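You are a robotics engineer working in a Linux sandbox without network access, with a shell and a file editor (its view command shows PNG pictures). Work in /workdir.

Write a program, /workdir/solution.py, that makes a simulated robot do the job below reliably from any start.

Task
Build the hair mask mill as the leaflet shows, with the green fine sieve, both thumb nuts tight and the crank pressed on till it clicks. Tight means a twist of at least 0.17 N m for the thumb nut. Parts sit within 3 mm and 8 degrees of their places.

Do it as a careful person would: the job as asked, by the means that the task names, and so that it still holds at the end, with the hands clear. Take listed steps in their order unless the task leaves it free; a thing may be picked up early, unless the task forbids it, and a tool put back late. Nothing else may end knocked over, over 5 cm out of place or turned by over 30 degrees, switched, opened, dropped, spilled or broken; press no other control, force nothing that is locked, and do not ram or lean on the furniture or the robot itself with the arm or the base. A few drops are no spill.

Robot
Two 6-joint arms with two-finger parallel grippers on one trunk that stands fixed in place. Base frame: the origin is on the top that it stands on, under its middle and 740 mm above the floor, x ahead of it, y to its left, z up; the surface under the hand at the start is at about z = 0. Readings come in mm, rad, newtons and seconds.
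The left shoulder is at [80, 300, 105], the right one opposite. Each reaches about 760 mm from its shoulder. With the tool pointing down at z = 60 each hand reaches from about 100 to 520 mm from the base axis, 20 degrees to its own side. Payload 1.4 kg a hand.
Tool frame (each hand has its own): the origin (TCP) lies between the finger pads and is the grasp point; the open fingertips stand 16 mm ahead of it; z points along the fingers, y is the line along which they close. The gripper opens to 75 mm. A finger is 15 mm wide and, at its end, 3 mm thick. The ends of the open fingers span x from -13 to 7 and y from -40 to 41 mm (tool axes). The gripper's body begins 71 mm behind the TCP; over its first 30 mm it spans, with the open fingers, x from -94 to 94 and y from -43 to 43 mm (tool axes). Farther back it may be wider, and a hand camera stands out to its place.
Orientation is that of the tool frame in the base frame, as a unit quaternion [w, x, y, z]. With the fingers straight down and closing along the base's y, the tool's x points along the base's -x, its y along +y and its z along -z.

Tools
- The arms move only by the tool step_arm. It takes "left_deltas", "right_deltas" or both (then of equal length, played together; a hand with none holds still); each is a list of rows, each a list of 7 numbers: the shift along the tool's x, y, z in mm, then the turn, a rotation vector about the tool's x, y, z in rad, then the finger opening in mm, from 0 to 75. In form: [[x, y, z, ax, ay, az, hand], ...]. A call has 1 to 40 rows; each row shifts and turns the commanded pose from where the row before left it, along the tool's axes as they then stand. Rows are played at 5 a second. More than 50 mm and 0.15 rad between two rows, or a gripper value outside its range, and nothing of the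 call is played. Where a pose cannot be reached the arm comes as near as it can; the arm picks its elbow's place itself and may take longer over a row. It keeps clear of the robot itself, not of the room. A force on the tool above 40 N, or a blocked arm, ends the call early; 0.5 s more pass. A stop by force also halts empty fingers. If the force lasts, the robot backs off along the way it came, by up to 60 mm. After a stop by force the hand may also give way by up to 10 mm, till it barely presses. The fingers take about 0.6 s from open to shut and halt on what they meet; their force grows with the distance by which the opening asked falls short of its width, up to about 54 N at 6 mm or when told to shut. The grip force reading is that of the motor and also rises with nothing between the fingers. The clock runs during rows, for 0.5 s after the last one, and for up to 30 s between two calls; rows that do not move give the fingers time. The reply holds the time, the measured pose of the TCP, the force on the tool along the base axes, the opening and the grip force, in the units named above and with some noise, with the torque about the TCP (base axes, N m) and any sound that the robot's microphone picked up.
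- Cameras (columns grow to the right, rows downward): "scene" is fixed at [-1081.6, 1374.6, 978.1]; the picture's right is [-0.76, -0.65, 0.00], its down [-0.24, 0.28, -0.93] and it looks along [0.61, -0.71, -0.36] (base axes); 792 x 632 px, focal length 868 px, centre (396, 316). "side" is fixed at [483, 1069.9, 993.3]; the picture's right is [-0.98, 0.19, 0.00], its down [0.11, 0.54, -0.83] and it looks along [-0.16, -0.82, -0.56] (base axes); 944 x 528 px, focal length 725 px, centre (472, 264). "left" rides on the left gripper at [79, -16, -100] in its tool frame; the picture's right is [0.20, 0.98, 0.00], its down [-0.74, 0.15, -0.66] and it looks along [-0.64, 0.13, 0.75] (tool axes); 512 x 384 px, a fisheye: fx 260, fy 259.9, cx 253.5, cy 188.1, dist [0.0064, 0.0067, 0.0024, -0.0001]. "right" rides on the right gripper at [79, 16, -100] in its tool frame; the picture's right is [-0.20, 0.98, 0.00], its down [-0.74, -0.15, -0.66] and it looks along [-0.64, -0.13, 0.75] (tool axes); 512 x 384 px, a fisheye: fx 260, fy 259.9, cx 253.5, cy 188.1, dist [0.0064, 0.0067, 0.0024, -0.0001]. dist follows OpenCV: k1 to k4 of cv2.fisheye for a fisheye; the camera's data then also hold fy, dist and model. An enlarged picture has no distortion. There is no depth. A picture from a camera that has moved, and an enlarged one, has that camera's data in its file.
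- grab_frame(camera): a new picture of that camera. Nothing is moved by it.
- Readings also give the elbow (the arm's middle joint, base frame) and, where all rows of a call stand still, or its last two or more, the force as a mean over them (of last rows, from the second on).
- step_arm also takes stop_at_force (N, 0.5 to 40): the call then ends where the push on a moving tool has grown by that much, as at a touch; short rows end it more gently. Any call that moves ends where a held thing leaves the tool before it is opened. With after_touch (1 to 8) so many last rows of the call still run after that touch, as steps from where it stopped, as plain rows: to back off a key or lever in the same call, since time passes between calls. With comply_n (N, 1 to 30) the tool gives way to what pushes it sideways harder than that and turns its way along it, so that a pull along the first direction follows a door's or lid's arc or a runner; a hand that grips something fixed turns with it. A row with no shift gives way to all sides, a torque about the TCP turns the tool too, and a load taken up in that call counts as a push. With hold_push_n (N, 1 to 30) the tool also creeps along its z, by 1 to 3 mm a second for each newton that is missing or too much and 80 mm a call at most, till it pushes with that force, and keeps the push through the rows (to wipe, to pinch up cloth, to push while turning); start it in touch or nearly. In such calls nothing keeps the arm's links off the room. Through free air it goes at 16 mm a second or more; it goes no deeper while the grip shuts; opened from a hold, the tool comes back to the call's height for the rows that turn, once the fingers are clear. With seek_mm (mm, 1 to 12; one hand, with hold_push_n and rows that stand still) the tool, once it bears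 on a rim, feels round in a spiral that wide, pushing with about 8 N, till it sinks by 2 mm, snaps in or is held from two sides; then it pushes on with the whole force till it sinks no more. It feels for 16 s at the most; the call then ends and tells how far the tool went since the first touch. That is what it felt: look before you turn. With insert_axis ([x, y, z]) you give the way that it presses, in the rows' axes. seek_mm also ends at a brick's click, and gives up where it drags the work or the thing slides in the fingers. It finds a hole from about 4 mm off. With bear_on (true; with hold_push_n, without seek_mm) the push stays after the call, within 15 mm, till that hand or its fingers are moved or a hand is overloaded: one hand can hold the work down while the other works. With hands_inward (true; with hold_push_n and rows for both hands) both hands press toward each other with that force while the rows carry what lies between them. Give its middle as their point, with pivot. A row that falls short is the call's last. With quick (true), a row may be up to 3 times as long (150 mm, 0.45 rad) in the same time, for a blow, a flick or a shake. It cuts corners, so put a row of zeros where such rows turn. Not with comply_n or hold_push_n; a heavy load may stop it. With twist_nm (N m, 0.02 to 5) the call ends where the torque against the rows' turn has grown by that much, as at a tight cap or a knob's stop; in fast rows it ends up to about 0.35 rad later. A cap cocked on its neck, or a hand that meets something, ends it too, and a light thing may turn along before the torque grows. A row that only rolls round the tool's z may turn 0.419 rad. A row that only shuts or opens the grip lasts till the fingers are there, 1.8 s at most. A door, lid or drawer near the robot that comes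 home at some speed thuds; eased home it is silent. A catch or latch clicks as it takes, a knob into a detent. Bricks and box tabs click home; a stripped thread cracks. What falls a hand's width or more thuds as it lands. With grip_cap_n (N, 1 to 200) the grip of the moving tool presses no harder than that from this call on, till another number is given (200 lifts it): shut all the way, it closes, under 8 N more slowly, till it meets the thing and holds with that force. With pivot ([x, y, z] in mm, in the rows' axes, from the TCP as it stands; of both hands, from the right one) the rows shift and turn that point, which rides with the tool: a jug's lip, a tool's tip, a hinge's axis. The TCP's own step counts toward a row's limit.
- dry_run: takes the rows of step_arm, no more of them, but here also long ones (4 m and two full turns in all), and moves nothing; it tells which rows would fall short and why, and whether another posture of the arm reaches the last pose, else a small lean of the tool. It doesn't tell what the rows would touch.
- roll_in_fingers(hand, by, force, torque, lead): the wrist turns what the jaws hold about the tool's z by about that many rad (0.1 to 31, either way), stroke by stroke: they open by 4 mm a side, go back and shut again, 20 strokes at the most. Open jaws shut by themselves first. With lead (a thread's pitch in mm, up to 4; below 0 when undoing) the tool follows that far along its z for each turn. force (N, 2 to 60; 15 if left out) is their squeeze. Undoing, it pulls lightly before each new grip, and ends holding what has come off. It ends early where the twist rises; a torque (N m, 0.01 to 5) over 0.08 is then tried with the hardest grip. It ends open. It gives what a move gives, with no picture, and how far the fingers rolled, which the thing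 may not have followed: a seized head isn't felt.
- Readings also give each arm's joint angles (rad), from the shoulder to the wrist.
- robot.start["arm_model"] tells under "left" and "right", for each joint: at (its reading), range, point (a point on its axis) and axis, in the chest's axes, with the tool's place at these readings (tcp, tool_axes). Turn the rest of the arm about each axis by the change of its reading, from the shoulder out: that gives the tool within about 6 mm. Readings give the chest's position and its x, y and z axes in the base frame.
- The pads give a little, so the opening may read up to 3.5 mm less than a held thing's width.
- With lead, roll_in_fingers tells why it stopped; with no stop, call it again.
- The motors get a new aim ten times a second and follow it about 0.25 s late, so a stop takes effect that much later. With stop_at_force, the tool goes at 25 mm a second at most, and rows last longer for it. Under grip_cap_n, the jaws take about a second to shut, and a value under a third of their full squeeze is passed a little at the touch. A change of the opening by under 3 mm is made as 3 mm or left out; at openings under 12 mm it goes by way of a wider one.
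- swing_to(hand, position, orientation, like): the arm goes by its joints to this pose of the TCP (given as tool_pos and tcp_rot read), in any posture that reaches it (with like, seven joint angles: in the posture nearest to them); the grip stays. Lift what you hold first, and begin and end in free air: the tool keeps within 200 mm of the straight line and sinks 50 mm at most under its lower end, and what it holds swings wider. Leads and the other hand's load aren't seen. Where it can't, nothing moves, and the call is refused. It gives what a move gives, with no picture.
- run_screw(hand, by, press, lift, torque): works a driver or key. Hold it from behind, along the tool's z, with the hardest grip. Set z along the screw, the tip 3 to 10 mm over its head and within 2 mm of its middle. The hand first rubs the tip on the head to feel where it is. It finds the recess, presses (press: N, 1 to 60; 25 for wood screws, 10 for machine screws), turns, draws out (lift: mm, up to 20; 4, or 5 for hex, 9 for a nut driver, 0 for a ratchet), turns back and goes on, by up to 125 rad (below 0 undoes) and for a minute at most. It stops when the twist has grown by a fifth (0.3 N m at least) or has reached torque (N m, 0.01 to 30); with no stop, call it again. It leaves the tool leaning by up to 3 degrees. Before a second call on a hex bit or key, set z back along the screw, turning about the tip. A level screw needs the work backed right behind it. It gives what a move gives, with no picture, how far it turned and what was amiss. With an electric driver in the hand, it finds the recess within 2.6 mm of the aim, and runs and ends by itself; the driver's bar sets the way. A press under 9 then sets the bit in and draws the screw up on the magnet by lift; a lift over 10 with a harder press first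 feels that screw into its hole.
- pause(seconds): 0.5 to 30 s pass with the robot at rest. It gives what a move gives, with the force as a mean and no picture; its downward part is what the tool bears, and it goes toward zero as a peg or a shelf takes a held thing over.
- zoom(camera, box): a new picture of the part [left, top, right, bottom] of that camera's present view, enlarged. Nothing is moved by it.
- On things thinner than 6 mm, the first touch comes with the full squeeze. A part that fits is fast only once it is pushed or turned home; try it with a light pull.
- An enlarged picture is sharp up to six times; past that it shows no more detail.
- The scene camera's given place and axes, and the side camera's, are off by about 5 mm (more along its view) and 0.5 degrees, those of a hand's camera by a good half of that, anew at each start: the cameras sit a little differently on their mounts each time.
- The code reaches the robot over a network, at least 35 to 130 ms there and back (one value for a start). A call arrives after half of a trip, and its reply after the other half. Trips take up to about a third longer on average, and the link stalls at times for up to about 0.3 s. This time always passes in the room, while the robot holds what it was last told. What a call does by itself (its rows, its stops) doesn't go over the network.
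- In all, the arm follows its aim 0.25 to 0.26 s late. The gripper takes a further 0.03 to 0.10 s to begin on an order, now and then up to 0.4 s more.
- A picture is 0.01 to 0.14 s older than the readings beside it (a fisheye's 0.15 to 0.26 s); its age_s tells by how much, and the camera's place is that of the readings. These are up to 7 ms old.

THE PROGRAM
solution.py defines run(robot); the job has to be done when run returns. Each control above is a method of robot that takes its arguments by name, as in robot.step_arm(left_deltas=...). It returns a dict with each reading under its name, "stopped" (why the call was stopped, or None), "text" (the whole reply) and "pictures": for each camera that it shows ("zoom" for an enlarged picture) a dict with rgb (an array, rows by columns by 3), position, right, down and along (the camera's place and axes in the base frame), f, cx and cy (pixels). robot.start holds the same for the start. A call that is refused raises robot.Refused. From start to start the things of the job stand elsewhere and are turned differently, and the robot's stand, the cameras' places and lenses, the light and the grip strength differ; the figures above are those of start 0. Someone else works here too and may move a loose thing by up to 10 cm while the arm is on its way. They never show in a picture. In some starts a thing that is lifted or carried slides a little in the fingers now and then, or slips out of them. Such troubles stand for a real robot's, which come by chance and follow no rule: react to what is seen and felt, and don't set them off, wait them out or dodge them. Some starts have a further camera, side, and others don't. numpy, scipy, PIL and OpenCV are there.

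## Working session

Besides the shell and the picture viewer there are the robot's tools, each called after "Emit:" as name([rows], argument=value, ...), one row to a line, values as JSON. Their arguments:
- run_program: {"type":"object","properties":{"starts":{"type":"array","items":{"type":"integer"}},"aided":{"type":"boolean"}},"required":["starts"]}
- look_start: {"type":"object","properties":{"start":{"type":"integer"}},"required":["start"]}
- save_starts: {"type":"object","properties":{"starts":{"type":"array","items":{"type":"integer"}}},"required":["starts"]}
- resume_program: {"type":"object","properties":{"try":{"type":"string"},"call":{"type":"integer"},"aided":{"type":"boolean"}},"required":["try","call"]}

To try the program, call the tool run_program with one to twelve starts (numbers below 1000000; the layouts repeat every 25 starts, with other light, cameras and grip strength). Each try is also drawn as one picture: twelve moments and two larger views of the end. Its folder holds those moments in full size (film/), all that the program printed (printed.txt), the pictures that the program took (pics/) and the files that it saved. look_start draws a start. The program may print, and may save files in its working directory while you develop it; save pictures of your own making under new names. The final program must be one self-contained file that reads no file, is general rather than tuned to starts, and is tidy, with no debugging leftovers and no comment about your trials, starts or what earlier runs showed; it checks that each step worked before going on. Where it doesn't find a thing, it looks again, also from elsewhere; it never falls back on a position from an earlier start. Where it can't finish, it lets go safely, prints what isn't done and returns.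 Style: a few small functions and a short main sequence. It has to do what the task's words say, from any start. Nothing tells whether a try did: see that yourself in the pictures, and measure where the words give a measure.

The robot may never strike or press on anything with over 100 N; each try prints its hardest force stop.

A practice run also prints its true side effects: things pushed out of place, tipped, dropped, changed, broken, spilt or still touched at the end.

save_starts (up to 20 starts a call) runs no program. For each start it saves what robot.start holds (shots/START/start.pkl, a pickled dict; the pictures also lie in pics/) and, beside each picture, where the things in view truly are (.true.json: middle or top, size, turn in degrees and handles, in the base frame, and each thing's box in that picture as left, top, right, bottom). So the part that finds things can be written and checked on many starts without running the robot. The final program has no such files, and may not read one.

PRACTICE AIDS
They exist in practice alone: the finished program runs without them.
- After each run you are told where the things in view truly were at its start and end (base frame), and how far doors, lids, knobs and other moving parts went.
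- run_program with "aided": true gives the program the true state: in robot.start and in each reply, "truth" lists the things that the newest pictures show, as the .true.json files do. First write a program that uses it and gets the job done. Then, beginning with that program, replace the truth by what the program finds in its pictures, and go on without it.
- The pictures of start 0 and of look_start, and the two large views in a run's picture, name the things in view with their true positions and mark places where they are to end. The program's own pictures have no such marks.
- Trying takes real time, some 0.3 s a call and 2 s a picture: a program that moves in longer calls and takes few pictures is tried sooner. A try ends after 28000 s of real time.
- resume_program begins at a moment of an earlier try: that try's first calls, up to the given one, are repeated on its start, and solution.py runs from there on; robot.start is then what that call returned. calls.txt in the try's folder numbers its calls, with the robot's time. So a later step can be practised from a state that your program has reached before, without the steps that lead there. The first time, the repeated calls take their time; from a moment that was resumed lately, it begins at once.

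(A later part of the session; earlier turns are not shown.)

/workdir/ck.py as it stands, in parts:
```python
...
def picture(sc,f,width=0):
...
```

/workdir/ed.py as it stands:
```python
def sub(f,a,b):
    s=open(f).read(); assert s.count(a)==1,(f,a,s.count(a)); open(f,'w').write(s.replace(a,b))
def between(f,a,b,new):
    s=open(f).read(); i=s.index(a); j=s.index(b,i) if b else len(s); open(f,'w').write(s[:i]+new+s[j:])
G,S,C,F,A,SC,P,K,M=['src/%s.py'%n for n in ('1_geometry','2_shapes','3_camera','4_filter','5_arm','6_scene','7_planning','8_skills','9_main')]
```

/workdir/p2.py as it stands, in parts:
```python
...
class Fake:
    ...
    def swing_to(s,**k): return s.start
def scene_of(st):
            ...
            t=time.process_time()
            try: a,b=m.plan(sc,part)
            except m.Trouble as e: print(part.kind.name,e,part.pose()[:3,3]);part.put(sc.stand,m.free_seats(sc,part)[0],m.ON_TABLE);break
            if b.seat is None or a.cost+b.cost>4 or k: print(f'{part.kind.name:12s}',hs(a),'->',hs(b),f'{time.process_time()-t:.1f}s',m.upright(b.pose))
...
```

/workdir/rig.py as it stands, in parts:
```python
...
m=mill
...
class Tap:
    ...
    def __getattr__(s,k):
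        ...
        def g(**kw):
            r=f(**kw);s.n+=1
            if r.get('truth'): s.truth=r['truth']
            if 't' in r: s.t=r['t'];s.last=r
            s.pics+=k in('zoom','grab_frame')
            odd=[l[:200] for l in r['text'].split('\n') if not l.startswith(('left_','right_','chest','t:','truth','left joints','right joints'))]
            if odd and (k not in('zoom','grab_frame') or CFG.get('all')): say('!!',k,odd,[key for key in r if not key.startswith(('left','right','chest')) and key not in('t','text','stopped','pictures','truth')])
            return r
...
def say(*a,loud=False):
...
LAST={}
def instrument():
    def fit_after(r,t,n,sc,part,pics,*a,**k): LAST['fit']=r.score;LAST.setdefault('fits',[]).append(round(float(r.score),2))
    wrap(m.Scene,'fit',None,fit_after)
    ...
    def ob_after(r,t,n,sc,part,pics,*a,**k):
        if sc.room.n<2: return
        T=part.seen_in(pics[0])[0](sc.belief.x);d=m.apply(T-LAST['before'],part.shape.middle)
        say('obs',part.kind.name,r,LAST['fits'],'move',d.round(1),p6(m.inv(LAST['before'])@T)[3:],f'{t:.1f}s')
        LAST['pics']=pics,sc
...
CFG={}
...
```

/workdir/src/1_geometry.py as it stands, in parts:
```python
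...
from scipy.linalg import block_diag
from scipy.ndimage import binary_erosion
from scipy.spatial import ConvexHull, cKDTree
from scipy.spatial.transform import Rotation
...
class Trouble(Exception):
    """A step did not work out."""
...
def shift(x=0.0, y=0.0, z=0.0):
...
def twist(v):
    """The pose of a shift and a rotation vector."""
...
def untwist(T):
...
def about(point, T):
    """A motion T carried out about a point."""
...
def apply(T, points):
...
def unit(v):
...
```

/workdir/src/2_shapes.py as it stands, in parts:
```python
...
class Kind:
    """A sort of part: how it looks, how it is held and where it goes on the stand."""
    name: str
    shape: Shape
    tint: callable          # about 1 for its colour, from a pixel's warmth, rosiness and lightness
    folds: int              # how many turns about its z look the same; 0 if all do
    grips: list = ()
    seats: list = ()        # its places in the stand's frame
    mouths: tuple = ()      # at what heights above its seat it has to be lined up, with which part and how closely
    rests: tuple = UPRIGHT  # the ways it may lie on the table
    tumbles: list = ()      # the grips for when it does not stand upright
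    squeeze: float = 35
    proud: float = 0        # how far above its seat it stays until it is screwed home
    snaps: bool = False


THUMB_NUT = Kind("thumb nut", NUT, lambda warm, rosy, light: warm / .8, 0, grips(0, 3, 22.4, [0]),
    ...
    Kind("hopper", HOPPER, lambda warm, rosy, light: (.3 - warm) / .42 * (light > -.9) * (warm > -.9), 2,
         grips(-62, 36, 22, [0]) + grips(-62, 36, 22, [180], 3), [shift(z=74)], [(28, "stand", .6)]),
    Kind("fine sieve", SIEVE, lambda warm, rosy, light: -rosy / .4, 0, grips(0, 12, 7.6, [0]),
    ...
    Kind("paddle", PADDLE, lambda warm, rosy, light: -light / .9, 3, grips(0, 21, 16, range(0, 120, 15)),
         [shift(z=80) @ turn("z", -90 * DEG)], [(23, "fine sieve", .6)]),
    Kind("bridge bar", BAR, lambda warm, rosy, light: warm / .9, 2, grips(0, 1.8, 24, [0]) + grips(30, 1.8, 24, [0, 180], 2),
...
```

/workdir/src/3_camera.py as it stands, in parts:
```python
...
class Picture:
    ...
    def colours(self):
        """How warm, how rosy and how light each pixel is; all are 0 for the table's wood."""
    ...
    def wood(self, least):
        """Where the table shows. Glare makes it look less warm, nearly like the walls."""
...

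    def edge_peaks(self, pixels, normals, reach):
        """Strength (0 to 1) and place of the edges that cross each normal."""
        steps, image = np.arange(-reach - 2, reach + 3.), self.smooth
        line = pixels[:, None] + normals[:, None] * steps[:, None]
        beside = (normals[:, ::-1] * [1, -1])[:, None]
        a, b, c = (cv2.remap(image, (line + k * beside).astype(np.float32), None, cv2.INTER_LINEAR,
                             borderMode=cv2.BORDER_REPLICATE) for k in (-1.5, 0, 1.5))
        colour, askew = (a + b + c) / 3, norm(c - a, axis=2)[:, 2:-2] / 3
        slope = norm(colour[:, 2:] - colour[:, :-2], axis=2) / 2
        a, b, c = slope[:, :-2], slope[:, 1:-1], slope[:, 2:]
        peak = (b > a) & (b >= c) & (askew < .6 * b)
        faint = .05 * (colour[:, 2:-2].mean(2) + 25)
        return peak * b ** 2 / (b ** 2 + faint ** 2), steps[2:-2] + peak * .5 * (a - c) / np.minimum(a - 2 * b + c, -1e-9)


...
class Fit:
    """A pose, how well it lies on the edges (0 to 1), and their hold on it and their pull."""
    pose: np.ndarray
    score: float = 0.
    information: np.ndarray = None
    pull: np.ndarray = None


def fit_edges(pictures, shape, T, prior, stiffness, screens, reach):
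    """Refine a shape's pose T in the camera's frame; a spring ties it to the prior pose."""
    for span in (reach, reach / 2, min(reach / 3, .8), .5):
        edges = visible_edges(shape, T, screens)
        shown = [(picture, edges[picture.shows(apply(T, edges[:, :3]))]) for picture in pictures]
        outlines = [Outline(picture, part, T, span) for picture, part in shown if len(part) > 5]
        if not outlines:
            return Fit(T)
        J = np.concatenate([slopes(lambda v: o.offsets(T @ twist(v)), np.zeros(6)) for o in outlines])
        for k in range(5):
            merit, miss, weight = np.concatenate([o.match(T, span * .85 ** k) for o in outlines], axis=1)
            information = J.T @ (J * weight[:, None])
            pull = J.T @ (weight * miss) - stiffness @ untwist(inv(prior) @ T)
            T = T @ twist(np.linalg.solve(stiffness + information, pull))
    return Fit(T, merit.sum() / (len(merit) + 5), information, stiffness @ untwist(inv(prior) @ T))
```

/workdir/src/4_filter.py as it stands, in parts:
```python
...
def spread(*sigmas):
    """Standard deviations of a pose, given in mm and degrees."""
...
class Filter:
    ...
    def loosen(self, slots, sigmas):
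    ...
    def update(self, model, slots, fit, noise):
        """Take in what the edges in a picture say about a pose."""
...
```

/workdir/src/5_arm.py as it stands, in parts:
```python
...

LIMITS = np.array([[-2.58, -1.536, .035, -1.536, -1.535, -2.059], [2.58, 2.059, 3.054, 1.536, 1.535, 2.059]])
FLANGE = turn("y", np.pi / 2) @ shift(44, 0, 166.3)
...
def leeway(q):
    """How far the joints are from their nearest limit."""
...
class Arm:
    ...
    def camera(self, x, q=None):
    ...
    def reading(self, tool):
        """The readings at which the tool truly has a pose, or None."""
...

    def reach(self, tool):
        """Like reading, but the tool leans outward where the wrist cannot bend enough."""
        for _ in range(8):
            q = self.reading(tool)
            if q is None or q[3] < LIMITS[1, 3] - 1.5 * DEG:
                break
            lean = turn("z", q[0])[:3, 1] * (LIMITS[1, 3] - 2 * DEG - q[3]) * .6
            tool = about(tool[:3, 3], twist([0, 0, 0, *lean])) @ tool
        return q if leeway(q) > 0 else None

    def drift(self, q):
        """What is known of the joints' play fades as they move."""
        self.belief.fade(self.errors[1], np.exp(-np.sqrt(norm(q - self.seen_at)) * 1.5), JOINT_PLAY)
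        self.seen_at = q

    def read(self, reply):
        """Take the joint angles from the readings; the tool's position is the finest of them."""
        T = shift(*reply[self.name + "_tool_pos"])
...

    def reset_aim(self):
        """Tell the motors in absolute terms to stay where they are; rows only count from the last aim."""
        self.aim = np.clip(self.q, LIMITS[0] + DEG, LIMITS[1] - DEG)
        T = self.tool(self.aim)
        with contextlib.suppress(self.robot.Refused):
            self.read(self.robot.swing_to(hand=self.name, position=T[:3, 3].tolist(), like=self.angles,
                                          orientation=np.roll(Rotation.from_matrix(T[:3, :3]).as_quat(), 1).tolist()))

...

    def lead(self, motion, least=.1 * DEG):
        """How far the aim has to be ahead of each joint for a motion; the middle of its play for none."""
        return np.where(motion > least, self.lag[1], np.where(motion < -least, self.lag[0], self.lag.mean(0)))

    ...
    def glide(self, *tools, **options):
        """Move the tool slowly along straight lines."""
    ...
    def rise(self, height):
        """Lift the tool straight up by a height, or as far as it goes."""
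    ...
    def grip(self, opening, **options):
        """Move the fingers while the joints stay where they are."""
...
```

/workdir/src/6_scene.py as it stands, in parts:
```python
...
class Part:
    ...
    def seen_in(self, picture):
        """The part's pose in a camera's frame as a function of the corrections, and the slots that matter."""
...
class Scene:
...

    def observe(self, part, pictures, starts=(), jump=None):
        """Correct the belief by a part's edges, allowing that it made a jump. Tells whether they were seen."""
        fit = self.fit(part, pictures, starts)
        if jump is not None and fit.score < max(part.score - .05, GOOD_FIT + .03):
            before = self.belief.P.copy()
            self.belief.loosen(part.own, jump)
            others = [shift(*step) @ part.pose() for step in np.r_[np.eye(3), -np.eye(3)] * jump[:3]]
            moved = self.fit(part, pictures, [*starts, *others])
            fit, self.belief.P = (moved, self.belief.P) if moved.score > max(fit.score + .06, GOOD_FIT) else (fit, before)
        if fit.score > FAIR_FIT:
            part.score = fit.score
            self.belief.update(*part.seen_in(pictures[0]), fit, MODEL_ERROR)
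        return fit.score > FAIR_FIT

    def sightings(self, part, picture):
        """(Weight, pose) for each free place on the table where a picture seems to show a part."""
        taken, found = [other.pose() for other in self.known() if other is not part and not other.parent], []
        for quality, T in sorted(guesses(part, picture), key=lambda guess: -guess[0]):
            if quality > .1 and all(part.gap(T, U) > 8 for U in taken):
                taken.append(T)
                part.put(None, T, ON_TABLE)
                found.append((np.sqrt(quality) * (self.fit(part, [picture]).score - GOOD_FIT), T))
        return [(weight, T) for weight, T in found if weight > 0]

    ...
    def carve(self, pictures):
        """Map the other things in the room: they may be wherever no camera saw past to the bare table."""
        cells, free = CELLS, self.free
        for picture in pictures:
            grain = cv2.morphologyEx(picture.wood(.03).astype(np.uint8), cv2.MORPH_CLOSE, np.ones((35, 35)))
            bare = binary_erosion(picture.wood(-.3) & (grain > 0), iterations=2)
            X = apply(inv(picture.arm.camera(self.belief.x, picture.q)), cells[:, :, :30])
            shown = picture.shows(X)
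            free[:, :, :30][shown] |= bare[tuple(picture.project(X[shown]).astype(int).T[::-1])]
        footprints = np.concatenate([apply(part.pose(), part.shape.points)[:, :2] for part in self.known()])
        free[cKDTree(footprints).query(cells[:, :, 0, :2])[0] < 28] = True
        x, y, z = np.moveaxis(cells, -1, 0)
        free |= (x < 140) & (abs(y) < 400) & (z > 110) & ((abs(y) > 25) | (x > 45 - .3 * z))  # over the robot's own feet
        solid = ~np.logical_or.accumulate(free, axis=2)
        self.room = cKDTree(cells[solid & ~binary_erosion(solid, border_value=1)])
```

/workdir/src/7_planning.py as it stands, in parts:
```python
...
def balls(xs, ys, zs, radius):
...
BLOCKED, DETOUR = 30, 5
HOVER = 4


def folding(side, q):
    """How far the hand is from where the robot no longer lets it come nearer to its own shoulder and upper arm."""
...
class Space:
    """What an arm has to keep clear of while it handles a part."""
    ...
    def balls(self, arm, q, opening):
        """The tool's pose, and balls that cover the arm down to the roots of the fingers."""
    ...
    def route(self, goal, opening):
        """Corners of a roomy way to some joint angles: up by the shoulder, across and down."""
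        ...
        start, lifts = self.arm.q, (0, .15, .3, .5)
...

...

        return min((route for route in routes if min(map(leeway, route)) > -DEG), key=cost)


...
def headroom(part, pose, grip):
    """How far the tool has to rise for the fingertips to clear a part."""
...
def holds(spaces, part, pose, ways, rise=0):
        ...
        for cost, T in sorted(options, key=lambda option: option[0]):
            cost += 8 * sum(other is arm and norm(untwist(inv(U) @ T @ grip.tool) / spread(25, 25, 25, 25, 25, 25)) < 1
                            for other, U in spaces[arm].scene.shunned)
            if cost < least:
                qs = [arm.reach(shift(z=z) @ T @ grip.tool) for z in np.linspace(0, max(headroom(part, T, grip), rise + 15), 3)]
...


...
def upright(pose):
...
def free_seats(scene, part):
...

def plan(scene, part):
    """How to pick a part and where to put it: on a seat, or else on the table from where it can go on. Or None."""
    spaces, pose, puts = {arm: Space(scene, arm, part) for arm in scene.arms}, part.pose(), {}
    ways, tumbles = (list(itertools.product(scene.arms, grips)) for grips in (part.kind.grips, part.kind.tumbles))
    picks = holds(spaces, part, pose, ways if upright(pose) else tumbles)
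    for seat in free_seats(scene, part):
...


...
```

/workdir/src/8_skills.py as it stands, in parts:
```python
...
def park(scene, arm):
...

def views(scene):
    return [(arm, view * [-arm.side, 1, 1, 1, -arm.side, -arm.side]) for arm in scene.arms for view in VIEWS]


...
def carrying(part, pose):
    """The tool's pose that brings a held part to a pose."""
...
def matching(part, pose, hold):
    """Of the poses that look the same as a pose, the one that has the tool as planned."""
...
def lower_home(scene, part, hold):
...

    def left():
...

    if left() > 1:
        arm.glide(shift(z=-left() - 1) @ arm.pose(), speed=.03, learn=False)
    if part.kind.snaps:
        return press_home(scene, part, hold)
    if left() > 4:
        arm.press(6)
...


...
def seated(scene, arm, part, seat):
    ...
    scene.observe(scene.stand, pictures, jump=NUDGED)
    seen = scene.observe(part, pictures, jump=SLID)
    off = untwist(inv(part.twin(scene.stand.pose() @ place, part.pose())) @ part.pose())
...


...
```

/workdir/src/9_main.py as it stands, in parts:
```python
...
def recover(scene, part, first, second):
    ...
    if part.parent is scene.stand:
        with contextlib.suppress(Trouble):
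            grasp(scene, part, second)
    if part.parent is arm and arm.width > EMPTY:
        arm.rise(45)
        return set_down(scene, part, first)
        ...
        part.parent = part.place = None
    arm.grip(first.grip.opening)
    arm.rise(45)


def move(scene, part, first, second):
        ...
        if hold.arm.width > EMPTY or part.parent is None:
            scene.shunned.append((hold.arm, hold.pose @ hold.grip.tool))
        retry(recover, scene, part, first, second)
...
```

```bash
cd /workdir && cat > /tmp/e.py <<'E'
from ed import *
# carve
sub(G,"from scipy.ndimage import binary_erosion\n","from scipy.ndimage import binary_erosion, label\n")
sub(C,'''    def edge_peaks(self''','''    def table(self):
        """Where the bare table surely shows: in large patches with the wood's colour and its grain."""
        warm = self.colours[0]
        grain = np.minimum(abs(cv2.GaussianBlur(warm, (0, 0), 1.2) - cv2.GaussianBlur(warm, (0, 0), 4)), .1)
        sure = cv2.morphologyEx(self.wood(.03).astype(np.uint8), cv2.MORPH_CLOSE, np.ones((35, 35))) > 0
        labels = label(binary_erosion(self.wood(-.3) & sure, iterations=2))[0]
        areas, grains = np.bincount(labels.ravel()), np.bincount(labels.ravel(), grain.ravel())
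        return (labels > 0) & ((areas > 3000) & (grains > .02 * areas))[labels]

    def edge_peaks(self''')
between(SC,"            grain = cv2.morph","            X = apply(inv(picture.arm.camera(self.belief.x, picture.q)), cells","")
sub(SC,"|= bare[tuple(","|= picture.table()[tuple(")
# jump margin
sub(C,'''    """A pose, how well it lies on the edges (0 to 1), and their hold on it and their pull."""''',
 '''    """A pose, how well it lies on the edges (0 to 1), their hold on it, their pull and how many samples told so."""''')
sub(C,"    pull: np.ndarray = None\n","    pull: np.ndarray = None\n    count: int = 1\n")
sub(C,"information, stiffness @ untwist(inv(prior) @ T))","information, stiffness @ untwist(inv(prior) @ T), len(merit))")
between(SC,"    def observe(","    def sightings(",'''    def observe(self, part, pictures, starts=(), jump=None, doubt=.06, least=FAIR_FIT):
        """Correct the belief by a part's edges, allowing for a jump if that fits clearly better. Tells whether they were seen."""
        fit = self.fit(part, pictures, starts)
        if jump is not None and fit.score < max(part.score - .05, GOOD_FIT + .03):
            before = self.belief.P.copy()
            self.belief.loosen(part.own, jump)
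            others = [shift(*step) @ part.pose() for step in np.r_[np.eye(3), -np.eye(3)] * jump[:3]]
            moved = self.fit(part, pictures, [*starts, *others])
            better = moved.score > max(fit.score + max(doubt, 1.2 / np.sqrt(moved.count)), GOOD_FIT)
            fit, self.belief.P = (moved, self.belief.P) if better else (fit, before)
        if fit.score > least:
            part.score = fit.score
            self.belief.update(*part.seen_in(pictures[0]), fit, MODEL_ERROR)
        return fit.score > least

''')
sub(K,"seen = scene.observe(part, pictures, jump=SLID)","seen = scene.observe(part, pictures, jump=SLID, doubt=.12, least=part.kind.faintest)")
sub(S,"    snaps: bool = False\n","    snaps: bool = False\n    faintest: float = .33   # the poorest fit of its edges that still shows it on its seat\n")
sub(S,'''[(23, "fine sieve", .6)]),''','''[(23, "fine sieve", .6)], faintest=.22),''')
# spare grips
sub(S,"    squeeze: float = 35\n","    spares: list = ()       # grips that hide the stand from the camera and only serve on the table\n    squeeze: float = 35\n")
sub(S,'''grips(-62, 36, 22, [0]) + grips(-62, 36, 22, [180], 3), [shift(z=74)], [(28, "stand", .6)]),''',
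 '''grips(-62, 36, 22, [0]), [shift(z=74)], [(28, "stand", .6)], spares=grips(-62, 36, 22, [180], 1)),''')
sub(P,'''    ways, tumbles = (list(itertools.product(scene.arms, grips)) for grips in (part.kind.grips, part.kind.tumbles))
    picks = holds(spaces, part, pose, ways if upright(pose) else tumbles)''',
'''    ways, spares, tumbles = (list(itertools.product(scene.arms, grips))
                             for grips in (part.kind.grips, part.kind.spares, part.kind.tumbles))
    picks = holds(spaces, part, pose, ways + spares if upright(pose) else tumbles)''')
# arm
sub(A,"[[-2.58, -1.536, .035,","[[-2.58, -1.536, .6,")
between(A,"    def reach(self","    def drift(",'''    def reach(self, tool):
        """Like reading, but the tool leans outward where the wrist cannot bend or the elbow cannot stretch enough."""
        axis = unit(np.cross(tool[:3, 3] - [60, 300 * self.side, 0], [0, 0, 1]))

        def leaning(angle):
            q = self.reading(about(tool[:3, 3], twist([0, 0, 0, *axis * angle])) @ tool)
            return q, q is not None and min(q[2] - LIMITS[0, 2], LIMITS[1, 3] - q[3]) > 1.5 * DEG

        (q, enough), low, high = leaning(0), 0, 32 * DEG
        if not enough:
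            while high - low > .3 * DEG:
                middle = (low + high) / 2
                low, high = (low, middle) if leaning(middle)[1] else (middle, high)
            q = leaning(high)[0]
        return q if leeway(q) > 0 else None

''')
between(A,"    def reset_aim(","    def lead(",'''    def reset_aim(self, *retreats):
        """Aim in absolute terms at the first retreat that is accepted, or stay; rows only count from the last aim."""
        for q in (*retreats, self.q):
            self.aim = np.clip(q, LIMITS[0] + DEG, LIMITS[1] - DEG)
            T = self.tool(self.aim)
            orientation = np.roll(Rotation.from_matrix(T[:3, :3]).as_quat(), 1).tolist()
            with contextlib.suppress(self.robot.Refused):
                return self.read(self.robot.swing_to(hand=self.name, position=T[:3, 3].tolist(),
                                                     orientation=orientation, like=self.angles))

    def rows(self, path, opening):
        return [[*untwist(inv(self.tool(a)) @ self.tool(b)).tolist(), opening] for a, b in zip(path, path[1:])]

    def allows(self, corners, opening):
        """Whether the robot would let the arm go through some joint angles without meeting itself."""
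        corners = [self.aim, *np.clip(corners, LIMITS[0] + DEG, LIMITS[1] - DEG)]
        step = max(.08, norm(np.diff(corners, axis=0), axis=1).sum() / (40 - len(corners)))
        path = [self.aim] + [q for a, b in zip(corners, corners[1:]) for q in between(a, b, step)]
        with contextlib.suppress(self.robot.Refused):
            return "fall short" not in self.robot.dry_run(**{self.name + "_deltas": self.rows(path, float(opening))})["text"]
        return True

    def send(self, aims, opening=None, **options):
        """Play joint aims, one to a row. Tells whether a twist that was asked for ended them."""
        self.opening = self.opening if opening is None else float(np.clip(opening, 0, 75))
        path = [self.aim]
        for aim in np.clip(aims, LIMITS[0] + .2 * DEG, LIMITS[1] - .2 * DEG):
            row = self.rows([path[-1], aim], 0)[0]
            path += between(path[-1], aim, norm(aim - path[-1]) / max(norm(row[:3]) / 45, norm(row[3:]) / .14, .5) + 1e-9)
        for k in range(0, len(path) - 1, 40):
            reply = self.robot.step_arm(**{self.name + "_deltas": self.rows(path[k:k + 41], self.opening)}, **options)
            self.read(reply)
            self.aim = path[k:k + 41][-1]
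            stopped = reply["stopped"] or "out of reach" in reply["text"] and "out of reach"
            if stopped and "torque grew" not in stopped:
                self.reset_aim(*path[:norm(path - self.q, axis=1).argmin()][-2:-5:-1])
                raise Trouble(f"the {self.name} arm was stopped: {stopped}")
            if "twist_nm" in options:
                self.reset_aim()
            if stopped:
                return True
        return False

''')
# planning
sub(P,'''        return min((route for route in routes if min(map(leeway, route)) > -DEG), key=cost)
''','''        for route in sorted((route for route in routes if min(map(leeway, route[1:])) > -DEG), key=cost):
            if self.arm.allows(route, opening):
                return route
        raise Trouble(f"the {self.arm.name} arm finds no way")
''')
sub(P,'''            cost += 8 * sum(other is arm and norm(untwist(inv(U) @ T @ grip.tool) / spread(25, 25, 25, 25, 25, 25)) < 1
                            for other, U in spaces[arm].scene.shunned)
''','''            cost += sum(weight * np.exp(-.5 * norm(untwist(inv(U) @ T @ grip.tool) / SHUN_RANGE) ** 2)
                        for other, U, weight in spaces[arm].scene.shunned if other is arm)
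''')
sub(P,"HOVER = 4\n","HOVER = 4\nSHUN_RANGE = spread(20, 20, 20, 13, 13, 13)\n")
sub(K,'''def views(scene):''','''def admissible(scene, part, hold):
    """Whether the robot would let an arm come down to a hold and stir there without meeting itself."""
    arm, tool = hold.arm, hold.pose @ hold.grip.tool
    park(scene, scene.arms[arm is scene.arms[0]])
    top, q = (arm.reach(shift(z=z) @ tool) for z in (headroom(part, hold.pose, hold.grip), 0))
    stirs = q + 1.5 * DEG * np.r_[np.eye(6)[:4], -np.eye(6)[:4]]
    return arm.allows([*(np.r_[a[0], PARKED[1:4], a[4:]] for a in (arm.q, q)), top, *stirs], hold.grip.opening)


def choose(scene, part):
    """The best plan for a part that the robot admits, or None."""
    for _ in range(25):
        holds = plan(scene, part)
        barred = [hold for hold in holds or () if not admissible(scene, part, hold)]
        if not barred:
            return holds
        scene.shunned += [(hold.arm, hold.pose @ hold.grip.tool, 25) for hold in barred]


def views(scene):''')
sub(M,"plan(scene, part)","choose(scene, part)")
sub(M,"scene.shunned.append((hold.arm, hold.pose @ hold.grip.tool))","scene.shunned.append((hold.arm, hold.pose @ hold.grip.tool, 8))")
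sub(M,'''    arm.grip(first.grip.opening)
    arm.rise(45)
''','''    with contextlib.suppress(Trouble):
        arm.grip(first.grip.opening)
        arm.rise(45)
''')
sub(K,'''    if left() > 1:
        arm.glide(shift(z=-left() - 1) @ arm.pose(), speed=.03, learn=False)
''','''    if left() > 1:
        pose = matching(part, scene.stand.pose() @ hold.seat, hold)
        pose[:3, 3] = part.pose()[:3, 3] - [0, 0, left() + 1]
        arm.glide(carrying(part, pose), speed=.03, learn=False)
''')
sub('rig.py',"LAST.setdefault('fits',[]).append(round(float(r.score),2))","LAST.setdefault('fits',[]).append(round(float(r.score),2));LAST['cnt']=r.count")
sub('rig.py',"say('obs',part.kind.name,r,LAST['fits'],","say('obs',part.kind.name,r,LAST['fits'],LAST['cnt'],")
sub('rig.py',"if odd and (k not in('zoom','grab_frame') or CFG.get('all'))","odd=[l for l in odd if not l.startswith(('every row','stops so far'))]\n            if odd and (k not in('zoom','grab_frame') or CFG.get('all'))")
sub('p2.py','''            try: a,b=m.plan(sc,part)
            except m.Trouble as e: print(part.kind.name,e,''','''            try: a,b=m.plan(sc,part)
            except TypeError as e: print(part.kind.name,e,''')
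E
./r /tmp/e.py && rm -f sc*.pkl && time ./r p2.py 3 5 9 11 12 14 21 22
```

```text
== 3 [ 341.59 -300.96    0.04]
bridge bar   r lean15 at [ 486. -492.] c10.7 -> r lean15 at [ 342. -301.] c6.2 0.2s True
  stroke right 10.0 168.0 -23.6
  stroke right 10.0 168.0 -23.6
crank        r lean34 at [ 466. -155.] c0.3 -> r lean38 at [ 455. -171.] c0.0 0.2s True
crank        r lean0 at [ 455. -171.] c0.1 -> r lean0 at [ 342. -301.] c6.6 0.1s True
== 5 [279.69  45.65   0.03]
bridge bar   r lean40 at [431.   8.] c9.3 -> r lean40 at [280.  46.] c1.1 0.3s True
  stroke left 10.0 189.0 -26.6
  stroke right 10.0 168.0 -23.9
crank        l lean42 at [440. 311.] c0.1 -> l lean30 at [319. 210.] c0.6 0.5s True
crank        l lean20 at [319. 210.] c0.3 -> l lean20 at [280.  46.] c1.7 0.1s True
== 9 [221.85 -49.37   0.09]
hopper       r lean10 at [ 248. -303.] c1.1 -> r lean10 at [ 280. -315.] c1.1 0.5s True
hopper       r lean10 at [ 280. -315.] c0.2 -> r lean10 at [222. -49.] c0.5 0.1s True
bridge bar   l lean20 at [355. -21.] c11.6 -> l lean20 at [222. -49.] c0.3 0.3s True
  stroke left 10.0 210.0 -29.7
  stroke right 10.0 189.0 -26.5
crank        l lean26 at [275. 146.] c2.2 -> l lean46 at [253. 155.] c0.4 0.2s True
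crank        l lean20 at [253. 156.] c0.4 -> l lean20 at [222. -49.] c1.6 0.1s True
== 11 [ 330.   -102.86    0.05]
  stroke right 10.0 154.0 -21.9
  stroke right 10.0 210.0 -29.7
crank        l lean42 at [571.  84.] c0.1 -> l lean30 at [393.  50.] c0.2 0.4s True
crank        l lean30 at [393.  51.] c0.6 -> l lean30 at [ 330. -103.] c2.3 0.1s True
== 12 [276.21  49.46   0.06]
bridge bar   l lean27 at [220. 232.] c3.3 -> l lean27 at [210. 245.] c0.5 0.3s True
bridge bar   l lean10 at [210. 245.] c0.4 -> l lean10 at [276.  49.] c0.5 0.2s True
  stroke left 10.0 210.0 -29.6
  stroke left 10.0 168.0 -23.9
crank        l lean34 at [366. 213.] c4.0 -> l lean38 at [354. 210.] c0.3 0.4s True
crank        l lean10 at [354. 210.] c0.1 -> l lean10 at [276.  49.] c1.8 0.1s True
== 14 [ 334.71 -203.55    0.05]
  stroke right 10.0 210.0 -29.5
  stroke right 10.0 196.0 -27.7
crank        r lean15 at [452. -93.] c0.8 -> r lean15 at [486. -92.] c0.1 0.1s False
crank        l lean42 at [486. -92.] c1.0 -> l lean30 at [393. -20.] c0.3 0.2s True
crank        r lean15 at [393. -19.] c0.6 -> r lean15 at [ 335. -203.] c2.6 0.1s True
== 21 [ 335.29 -205.92    0.09]
bridge bar   r lean27 at [ 430. -242.] c4.8 -> r lean27 at [ 335. -206.] c3.0 0.3s True
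  stroke right 10.0 196.0 -27.7
  stroke right 10.0 210.0 -29.5
crank        r lean42 at [ 244. -130.] c0.3 -> r lean30 at [ 144. -140.] c0.0 0.3s True
crank        r lean15 at [ 144. -140.] c0.2 -> r lean15 at [ 335. -206.] c2.8 0.1s True
== 22 [233.52 -97.84   0.09]
hopper       r lean0 at [ 297. -295.] c2.6 -> r lean0 at [234. -98.] c2.2 0.1s True
  stroke right 10.0 182.0 -25.7
  stroke right 10.0 182.0 -25.2
crank        l lean34 at [90. 25.] c0.4 -> l lean38 at [140. 101.] c0.3 0.3s True
crank        r lean20 at [140. 101.] c0.2 -> r lean20 at [234. -98.] c1.3 0.1s True
real	3m10.609s
user	3m10.539s
sys	0m0.:00s
```

```bash
cd /workdir && cat > /tmp/b.py <<'E'
import p2,rig
from rig import *
def parts(space,q,opening,width,margin):
    self=space;tool,B=self.balls(self.arm,q,opening)
    X=m.apply(m.inv(tool),self.points[abs(self.points-tool[:3,3]).max(1)<100])
    X[:,1]=abs(X[:,1])-np.clip(abs(X[:,1])-1,width/2,opening/2)
    tips=m.apply(tool,m.box((-6,7),(-opening/2-2,opening/2+2),[m.FINGERTIP]))
    near=min((X@E[:,:3].T+E[:,3]).max(1).min(initial=99) for E in m.FINGER_PLANES)
    near=min(near,self.tree.query(tips)[0].min())
    body=min((self.tree.query(B[:,:3])[0]-B[:,3]).min(),(B[:,2]-B[:,3]).min())
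    d,i=self.scene.room.query(np.r_[B[:,:3],tips]);d=d-np.r_[B[:,3],tips[:,0]*0];k=d.argmin()
    return f'near {near:.0f} body {body:.0f} room {d[k]:.0f} ball {k}/{len(B)} at {self.scene.room.data[i[k]]} fold {m.folding(self.arm.side,q):.0f} leeway {np.degrees(m.leeway(q)):.0f} q {q}'
for st in (3,5,9,21):
    sc=p2.scene_of(st)
    for part in sc.parts[1:6]:
        a,b=m.plan(sc,part)
        if part.kind.name=='bridge bar':
            for h in (a,b):
                print(st,round(h.cost,1),h.grip.cost,h.pose[:3,3],parts(m.Space(sc,h.arm,part),h.arm.reach(h.pose@h.grip.tool),h.grip.opening,h.grip.width,6))
        part.put(sc.stand,m.free_seats(sc,part)[0],m.ON_TABLE)
E
./r /tmp/b.py
```

```text
3 10.7 0.13707783890401884 [ 485.82 -492.03    0.  ] near 99 body 50 room -13 ball 12/45 at [ 550. -410.  174.] fold 145 leeway 3 q [-0.28  0.63  1.51  0.94 -0.2  -2.  ]
3 6.2 0.13707783890401884 [ 341.67 -300.88  120.04] near 7 body 48 room 105 ball 12/45 at [ 550. -220.  284.] fold 94 leeway 6 q [ 0.28  0.13  1.72  1.44 -0.23 -1.19]
5 9.3 0.9747757433174674 [430.91   7.74  -0.04] near 83 body 25 room -14 ball 12/45 at [490. -30. 214.] fold 173 leeway 60 q [ 0.58  0.53  1.68  0.39  0.49 -0.59]
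5 1.1 0.9747757433174674 [279.65  45.54 120.03] near 5 body 49 room 115 ball 34/45 at [ 230. -100.   34.] fold 149 leeway 48 q [ 0.88  0.13  1.73  0.7   0.44 -0.49]
9 11.6 0.24369393582936685 [354.59 -21.46  -0.03] near 25 body 30 room -20 ball 12/45 at [400. -60. 204.] fold 153 leeway 43 q [-0.8   0.56  1.48  0.78 -0.32  0.87]
9 0.3 0.24369393582936685 [221.93 -49.42 120.09] near 6 body 51 room 114 ball 12/45 at [400. -90. 334.] fold 119 leeway 29 q [-1.13  0.27  1.42  1.02 -0.18  0.36]
21 4.8 2.444132198049021 [ 429.81 -241.85    0.  ] near 13 body 12 room 29 ball 25/45 at [ 510. -220.   94.] fold 127 leeway 24 q [ 0.38  0.64  1.58  1.12 -0.41 -1.14]
21 3.0 2.444132198049021 [ 335.35 -205.82  120.09] near 4 body 30 room 63 ball 12/45 at [ 510. -290.  264.] fold 98 leeway 18 q [0.01 0.02 1.92 1.22 0.5  1.63]
```

Emit:
run_program(starts=[112,100], aided=true)

```text
start 112: the program ran to its end; ended at 823 s after 690 calls; force stops 0; side effects: none; picture: runs/027_start112/film.png
truly, at the start (base frame, mm): catch cup middle [236.0, -353.0, 29.0], turned 83.0 degrees; mill hopper middle [344.0, -197.0, 23.0], turned -17.0 degrees; fine sieve middle [126.0, -75.0, 13.0], turned -5.0 degrees; mill paddle middle [105.0, -172.0, 36.0], turned -171.0 degrees; bridge bar middle [225.0, 230.0, 5.0], turned 143.0 degrees; spacer ring middle [303.0, -343.0, 5.0], turned -136.0 degrees; thumb nut middle [428.0, 56.0, 7.0], turned -124.0 degrees; thumb nut middle [121.0, 35.0, 7.0], turned -78.0 degrees; crank middle [358.0, 232.0, 10.0], turned 168.0 degrees; thumb screw middle [346.0, 348.0, 16.0], turned -90.0 degrees; yellow comb row middle [361.0, 411.0, 21.0], turned -90.0 degrees; red comb row middle [361.0, 447.0, 21.0], turned -90.0 degrees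; blue comb row middle [361.0, 483.0, 21.0], turned -90.0 degrees; leaflet middle [566.0, -119.0, 133.0], turned -91.0 degrees; green comb row middle [361.0, 519.0, 21.0], turned -90.0 degrees; brush back middle [241.0, 462.0, 16.0], turned -90.0 degrees
truly, at the end (base frame, mm): catch cup middle [280.0, 48.0, 43.0], turned -72.0 degrees; mill hopper middle [282.0, 48.0, 97.0], turned 90.0 degrees; fine sieve middle [282.0, 48.0, 90.0], turned 33.0 degrees; mill paddle middle [279.0, 48.0, 116.0], turned -90.0 degrees; bridge bar middle [282.0, 47.0, 125.0], turned 90.0 degrees; spacer ring middle [283.0, 47.0, 135.0], turned -105.0 degrees; thumb nut middle [281.0, -12.0, 143.0], turned 66.0 degrees; thumb nut middle [281.0, 108.0, 143.0], turned -5.0 degrees; crank middle [283.0, 30.0, 159.0], turned -90.0 degrees; thumb screw middle [346.0, 349.0, 16.0], turned -91.0 degrees; brush back middle [241.0, 462.0, 16.0], turned -90.0 degrees; yellow comb row middle [361.0, 411.0, 21.0], turned -90.0 degrees; red comb row middle [361.0, 447.0, 21.0], turned -90.0 degrees; blue comb row middle [361.0, 483.0, 21.0], turned -90.0 degrees; coarse sieve middle [216.0, -102.0, 13.0], turned -90.0 degrees; mill stand middle [281.0, 48.0, 70.0], turned -90.0 degrees
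 116  >> Trying again: the cup does not go on.
 303  >> Trying again: the right arm was stopped: stopped in row 9 (right hand): the arm was blocked; the commanded pose is now the measured one.
 690 >> The mill is built.
 690 calls 690 pics 252 t 823 wall 1172 cpu 151

start 100: the program ran to its end; ended at 682 s after 480 calls; force stops 0; side effects: none; picture: runs/027_start100/film.png
truly, at the start (base frame, mm): catch cup middle [164.0, -223.0, 29.0], turned 136.0 degrees; mill hopper middle [317.0, -454.0, 23.0], turned 9.0 degrees; fine sieve middle [154.0, -471.0, 13.0], turned 179.0 degrees; mill paddle middle [310.0, -587.0, 36.0], turned -100.0 degrees; bridge bar middle [432.0, -259.0, 5.0], turned -106.0 degrees; spacer ring middle [252.0, -605.0, 5.0], turned 46.0 degrees; thumb nut middle [375.0, 29.0, 7.0], turned -166.0 degrees; thumb nut middle [242.0, -226.0, 7.0], turned -104.0 degrees; crank middle [446.0, -52.0, 10.0], turned 73.0 degrees; green comb row middle [411.0, 269.0, 21.0], turned -90.0 degrees; blue comb row middle [411.0, 233.0, 21.0], turned -90.0 degrees; red comb row middle [411.0, 197.0, 21.0], turned -90.0 degrees; mill stand middle [331.0, -202.0, 70.0], turned -90.0 degrees; brush frame middle [423.0, 403.0, 4.0], turned 2.0 degrees; brush back middle [291.0, 212.0, 16.0], turned -90.0 degrees; yellow comb row middle [411.0, 161.0, 21.0], turned -90.0 degrees
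truly, at the end (base frame, mm): catch cup middle [332.0, -201.0, 43.0], turned -116.0 degrees; mill hopper middle [330.0, -203.0, 97.0], turned -90.0 degrees; fine sieve middle [331.0, -202.0, 90.0], turned -61.0 degrees; mill paddle middle [332.0, -206.0, 116.0], turned 28.0 degrees; bridge bar middle [331.0, -202.0, 125.0], turned 90.0 degrees; spacer ring middle [332.0, -203.0, 135.0], turned 110.0 degrees; thumb nut middle [331.0, -262.0, 143.0], turned 142.0 degrees; thumb nut middle [331.0, -142.0, 143.0], turned -76.0 degrees; crank middle [331.0, -220.0, 159.0], turned -90.0 degrees; brush back middle [291.0, 212.0, 16.0], turned -90.0 degrees; brush cushion middle [283.0, 403.0, 6.0], turned -5.0 degrees; coarse sieve middle [266.0, -352.0, 13.0], turned -90.0 degrees; green comb row middle [411.0, 269.0, 21.0], turned -90.0 degrees; blue comb row middle [411.0, 233.0, 21.0], turned -90.0 degrees; mill stand middle [331.0, -202.0, 70.0], turned -90.0 degrees; red comb row middle [411.0, 197.0, 21.0], turned -90.0 degrees
  75  >> Trying again: the hopper is not where it was.
 214  >> Trying again: the right arm was stopped: stopped in row 5 (right hand): the held thing left the tool; the commanded pose is now the measured one.
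 480 >> The mill is built.
 480 calls 480 pics 194 t 682 wall 885 cpu 94
```

```bash
cd /workdir && awk '$1>=38 && $1<=135' runs/027_start112/log.txt | cut -c1-220 | grep -v -E 'route|dry_run' | head -100; grep -c dry_run runs/027_start112/calls.txt
```

```text
  38 follow left [ 0.  -0.6  1.4  1.4  0.   0. ] err [ 0.9 -0.6  0.1 -0.4 -1.1  0.4] F [0.3, -3.5, -4.5]
  38 find stand True [276.  49.   0.] true [281.0, 48.0, 70.0] y-90.0 t0 3.4s
  38 find cup True [ 235. -356.   -0.] true [236.0, -353.0, 29.0] y83.0 t0 0.9s
  38 find hopper True [ 343. -195.   -0.] true [344.0, -197.0, 23.0] y-17.0 t0 2.1s
  38 find fine sieve True [123. -75.   0.] true [126.0, -75.0, 13.0] y-5.0 t0 2.1s
  38 find paddle True [ 103. -176.    0.] true [105.0, -172.0, 36.0] y-171.0 t0 1.5s
  38 find bridge bar True [219. 231.  -0.] true [225.0, 230.0, 5.0] y143.0 t0 0.7s
  38 find thumb nut True [423.  59.  -0.] true [428.0, 56.0, 7.0] y-124.0 t0 1.6s
  38 find thumb nut True [116.  35.  -0.] true [121.0, 35.0, 7.0] y-78.0 t0 1.4s
  38 find spacer ring True [ 304. -344.   -0.] true [303.0, -343.0, 5.0] y-136.0 t0 1.3s
  38 find crank True [366. 213.  10.] true [358.0, 232.0, 10.0] y168.0 t90 2.7s
  38 MOUNT cup t=95 cpu=20
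  38  plan cup right z[ 0.08 -0.33 -0.94] y[0.97 0.24 0.  ] at [ 236. -356.   -0.] c0.5 -> right z[ 0.17  0.3  -0.94] y[-0.87  0.49  0.  ] at [276.  49.  15.] c0.3 0.9s
  40  PICK cup true [236.0, -353.0, 29.0] y83.0 t0
  42   follow right [-0.22 -0.38  2.27  1.14 -0.29  1.11] err [-0.2 -0.   0.1 -0.3 -0.2 -0.3] F [0.8, 1.3, 3.5]
  44   obs cup True [0.62, 0.65] 456 move [ 0.1 -0.1 -2.5] [-0.1 -0.4  9.2] 0.3s
  45   follow right [-0.2  -0.37  2.34  1.06 -0.3   1.13] err [-0.2  0.3 -0.  -0.  -0.3  0.2] F [-0.7, -1.7, 3.6]
  47   obs cup True [0.61] 436 move [ 0.1 -0.7 -1. ] [-0.  -0.1 -7.6] 0.1s
  48   follow right [-0.19 -0.37  2.36  1.04 -0.31  1.13] err [ 0.   0.1 -0.  -0.   0.  -0. ] F [2.2, -2.6, 2.2]
  48   settle 0.38 -> 0.38 in 0
  50   grip 0 -> 56.5 16.6
  51   follow right [-0.19 -0.38  2.29  1.12 -0.31  1.13] err [ 0.2 -0.2  0.6 -0.1 -0.1  0. ] F [-0.9, -1.6, -3.5]
  53   obs cup True [0.63] 412 move [-0.2 -0.2 -0.3] [ 0.1 -0.4 -0.1] 0.1s
  53  FIT_ON cup true [233.0, -352.0, 47.0] y83.0 t0
  55   follow right [ 0.98  0.5   0.88  1.46  0.05 -0.05] err [ 0.2 -0.9  0.3  0.   0.   0. ] F [-1.6, -3.3, -1.6]
  57   obs cup True [0.62] 408 move [ 0.  -0.   0.2] [-0.   0.  -0.1] 0.1s
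  57   obs stand True [0.69, 0.7] 916 move [-0.4  0.3 -0.8] [ 0.3 -0.1  0.1] 1.0s
  58   follow right [ 0.98  0.4   1.49  0.94  0.05 -0.05] err [ 0.1  0.9  0.2 -0.2  0.2  0. ] F [3.3, 4.2, 2.1]
  58   THREAD cup true [278.0, 48.0, 47.0] y-140.0 t5
  60    obs cup True [0.34, 0.63] 394 move [-0.1 -0.6 -1.2] [-0.2  2.7  6.2] 0.4s
  60    obs stand True [0.59, 0.59] 866 move [-0.9  0.1 -0.9] [ 0.1 -0.1  0. ] 1.3s
  61    follow right [ 0.98  0.35  1.58  0.85  0.04 -0.05] err [-0.   1.  -0.1 -0.  -0.3  0. ] F [5.0, 8.0, 1.1]
  65    settle 2.72 -> 0.51 in 4
  67    obs cup True [0.57, 0.66] 404 move [-0.  -0.4 -0.9] [0.1 2.  0.3] 0.4s
  67    obs stand True [0.6] 924 move [-0.2  0.2 -0.1] [ 0.1 -0.   0. ] 0.2s
  68    settle 2.24 -> 0.61 in 1
  70    obs cup True [0.66] 402 move [-0.  -0.  -0.1] [-0.   0.  -1.6] 0.1s
  70    obs stand True [0.6] 936 move [-0.1 -0.1 -0.2] [ 0. -0.  0.] 0.2s
  70    rel cup [ 0.5  0.1  9.5 -0.2  1.  -0. ] true [282.0, 49.0, 53.0] y-140.0 t2
  71    follow right [ 0.98  0.37  1.59  0.84  0.04 -0.06] err [ 0.  -0.5 -0.   0.   0.  -0. ] F [-1.2, -3.2, 1.0]
  73    obs cup True [0.67] 402 move [ 0. -0.  0.] [0.  0.  0.1] 0.1s
  73    obs stand True [0.58] 901 move [-0.  -0.3  0. ] [-0.  -0.1 -0. ] 0.2s
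  73    rel cup [-0.8  0.   2.7 -0.3  2.  -0. ] true [281.0, 48.0, 46.0] y-140.0 t3
  74    follow right [ 0.98  0.35  1.59  0.84  0.04 -0.06] err [ 0.   0.7 -0.   0.   0.   0. ] F [1.0, 2.1, -2.9]
  76    obs cup True [0.66] 402 move [0. 0. 0.] [-0. -0.  0.] 0.1s
  76    obs stand True [0.59] 904 move [ 0.1  0.6 -0.1] [0.1 0.1 0. ] 0.2s
  77    settle 2.55 -> 0.63 in 1
  79    obs cup True [0.67] 402 move [ 0. -0.  0.] [ 0.  0. -0.] 0.1s
  79    obs stand True [0.6] 944 move [-0.3 -0.3 -0.1] [-0.  -0.1 -0. ] 0.2s
  79    rel cup [ 0.9  0.3 10.8 -0.2  0.8  0. ] true [282.0, 49.0, 54.0] y-140.0 t1
  80    follow right [ 0.98  0.37  1.59  0.84  0.04 -0.06] err [ 0.1 -0.9  0.  -0.  -0.1  0. ] F [-0.7, -1.5, 1.0]
  82    obs cup True [0.66] 402 move [ 0.  0. -0.] [-0.  -0.   0.1] 0.1s
  82    obs stand True [0.59] 906 move [ 0.  -0.4 -0. ] [-0.  -0.1  0. ] 0.2s
  82    rel cup [-0.3  0.3  5.2 -0.3  1.6 -0. ] true [281.0, 49.0, 49.0] y-140.0 t2
  83    follow right [ 0.99  0.34  1.59  0.84  0.04 -0.06] err [-0.1  0.7 -0.   0.   0.1 -0. ] F [4.0, 5.1, -0.6]
  85    obs cup True [0.67] 402 move [-0. -0.  0.] [0. 0. 0.] 0.1s
  85    obs stand True [0.59] 921 move [-0.   0.9 -0.1] [ 0.1  0.1 -0. ] 0.2s
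  92    settle 1.76 -> 0.88 in 7
  94    obs cup True [0.67] 402 move [ 0. -0.  0.] [-0.  0.  0.] 0.1s
  94    obs stand True [0.63] 950 move [-0.2 -0.3 -0.2] [ 0.  -0.1  0. ] 0.2s
  94    rel cup [ 1.8  0.6 10.3 -0.5  0.7  0. ] true [282.0, 50.0, 54.0] y-139.0 t1
  95    follow right [ 0.99  0.37  1.59  0.83  0.04 -0.07] err [ 0.1 -0.7 -0.   0.  -0.   0. ] F [-0.1, -3.6, 0.9]
  97    obs cup True [0.67] 404 move [-0. -0. -0.] [-0.  0.  0.] 0.1s
  97    obs stand True [0.6] 898 move [ 0.2 -0.  -0. ] [ 0. -0.  0.] 0.2s
  97    rel cup [ 0.4  0.5  3.6 -0.6  1.7 -0. ] true [281.0, 50.0, 47.0] y-139.0 t2
  98    follow right [ 0.99  0.34  1.59  0.83  0.04 -0.07] err [-0.   0.8  0.  -0.   0.  -0. ] F [2.2, 2.3, -1.0]
 100    obs cup True [0.67] 404 move [-0. -0.  0.] [-0. -0.  0.] 0.1s
 100    obs stand True [0.59] 910 move [-0.2  0.5 -0.1] [ 0.1  0.1 -0. ] 0.2s
 101    settle 1.76 -> 0.96 in 1
 103    obs cup True [0.67] 402 move [ 0. -0.  0.] [ 0. -0. -0.] 0.1s
 103    obs stand True [0.61] 929 move [ 0.1 -0.2  0. ] [-0. -0.  0.] 0.2s
 103    rel cup [ 1.2  0.5  6.9 -0.6  1.2 -0. ] true [282.0, 50.0, 50.0] y-139.0 t2
 104    follow right [ 0.99  0.37  1.59  0.83  0.04 -0.08] err [ 0.  -0.6  0.   0.  -0.   0.1] F [-0.8, -2.2, 0.2]
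 106    obs cup True [0.68] 404 move [-0.  0. -0.] [ 0. -0.  0.] 0.1s
 106    obs stand True [0.59] 899 move [-0.1 -0.5  0. ] [-0.  -0.1 -0. ] 0.2s
 106    rel cup [ 0.5  0.6  3.7 -0.7  1.6 -0. ] true [281.0, 50.0, 47.0] y-139.0 t2
 107    follow right [ 0.99  0.34  1.59  0.83  0.04 -0.08] err [-0.   0.7  0.  -0.   0.  -0. ] F [3.0, 2.5, -1.6]
 109    obs cup True [0.68] 404 move [0. 0. 0.] [ 0. -0.  0.] 0.1s
 109    obs stand True [0.6] 904 move [-0.1  0.9 -0.2] [ 0.1  0.1 -0. ] 0.2s
 110    settle 1.75 -> 0.70 in 1
 112    obs cup True [0.67] 402 move [ 0. -0.  0.] [-0.  0. -0.] 0.1s
 112    obs stand True [0.61] 929 move [-0.1 -0.1 -0.1] [-0. -0. -0.] 0.2s
 112    rel cup [ 1.2  0.3  7.3 -0.8  1.1  0. ] true [282.0, 50.0, 51.0] y-139.0 t2
 113    follow right [ 0.99  0.37  1.59  0.83  0.04 -0.08] err [ 0.  -0.7 -0.1  0.   0.   0.1] F [-1.4, -4.0, 0.4]
 115    obs cup True [0.68] 404 move [-0.  0. -0.] [ 0. -0. -0.] 0.1s
 115    obs stand True [0.59] 900 move [ 0.2 -0.3  0.2] [-0. -0.  0.] 0.2s
 115    rel cup [ 0.7  0.4  4.4 -0.8  1.5 -0. ] true [281.0, 50.0, 48.0] y-139.0 t2
 116    follow right [ 0.99  0.34  1.59  0.83  0.04 -0.08] err [-0.   0.7  0.1 -0.   0.  -0. ] F [2.7, 2.1, -1.6]
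 116   TROUBLE in thread the cup does not go on
 116  >> Trying again: the cup does not go on.
 116  RECOVER cup true [281.0, 50.0, 48.0] y-139.0 t2
 117   follow right [ 0.99  0.35  1.42  1.01  0.04 -0.08] err [-0.   0.5  0.5 -0.3  0.  -0. ] F [-0.3, -1.2, -4.7]
 117   SET_DOWN cup true [280.0, 49.0, 87.0] y-139.0 t3
 119    follow right [-0.14 -0.4   2.29  1.14 -0.38  1.18] err [ 0.4 -0.6 -0.5  0.6  0.2  0.2] F [3.0, 1.4, 1.4]
 121    obs cup True [0.63] 404 move [-0.   0.  -0.1] [ 0.  -0.   0.1] 0.0s
 122    follow right [-0.14 -0.38  2.39  1.02 -0.38  1.18] err [ 0.1 -0.3 -0.2  0.7  0.1 -0.3] F [-0.6, 3.3, 5.4]
 124    grip 75 -> 74.5 0.1
 125    follow right [-0.14 -0.4   2.29  1.14 -0.38  1.17] err [-0.  -0.3  0.2 -0.3  0.   0. ] F [0.2, 0.2, -4.9]
 125  plan cup right z[ 0.03 -0.34 -0.94] y[1.   0.09 0.  ] at [ 234. -354.    0.] c0.4 -> right z[-0.17  0.3  -0.94] y[-0.86 -0.51 -0.  ] at [277.  49.  15.] c0.5 0.9s
 127  PICK cup true [234.0, -354.0, 29.0] y83.0 t0
113
```

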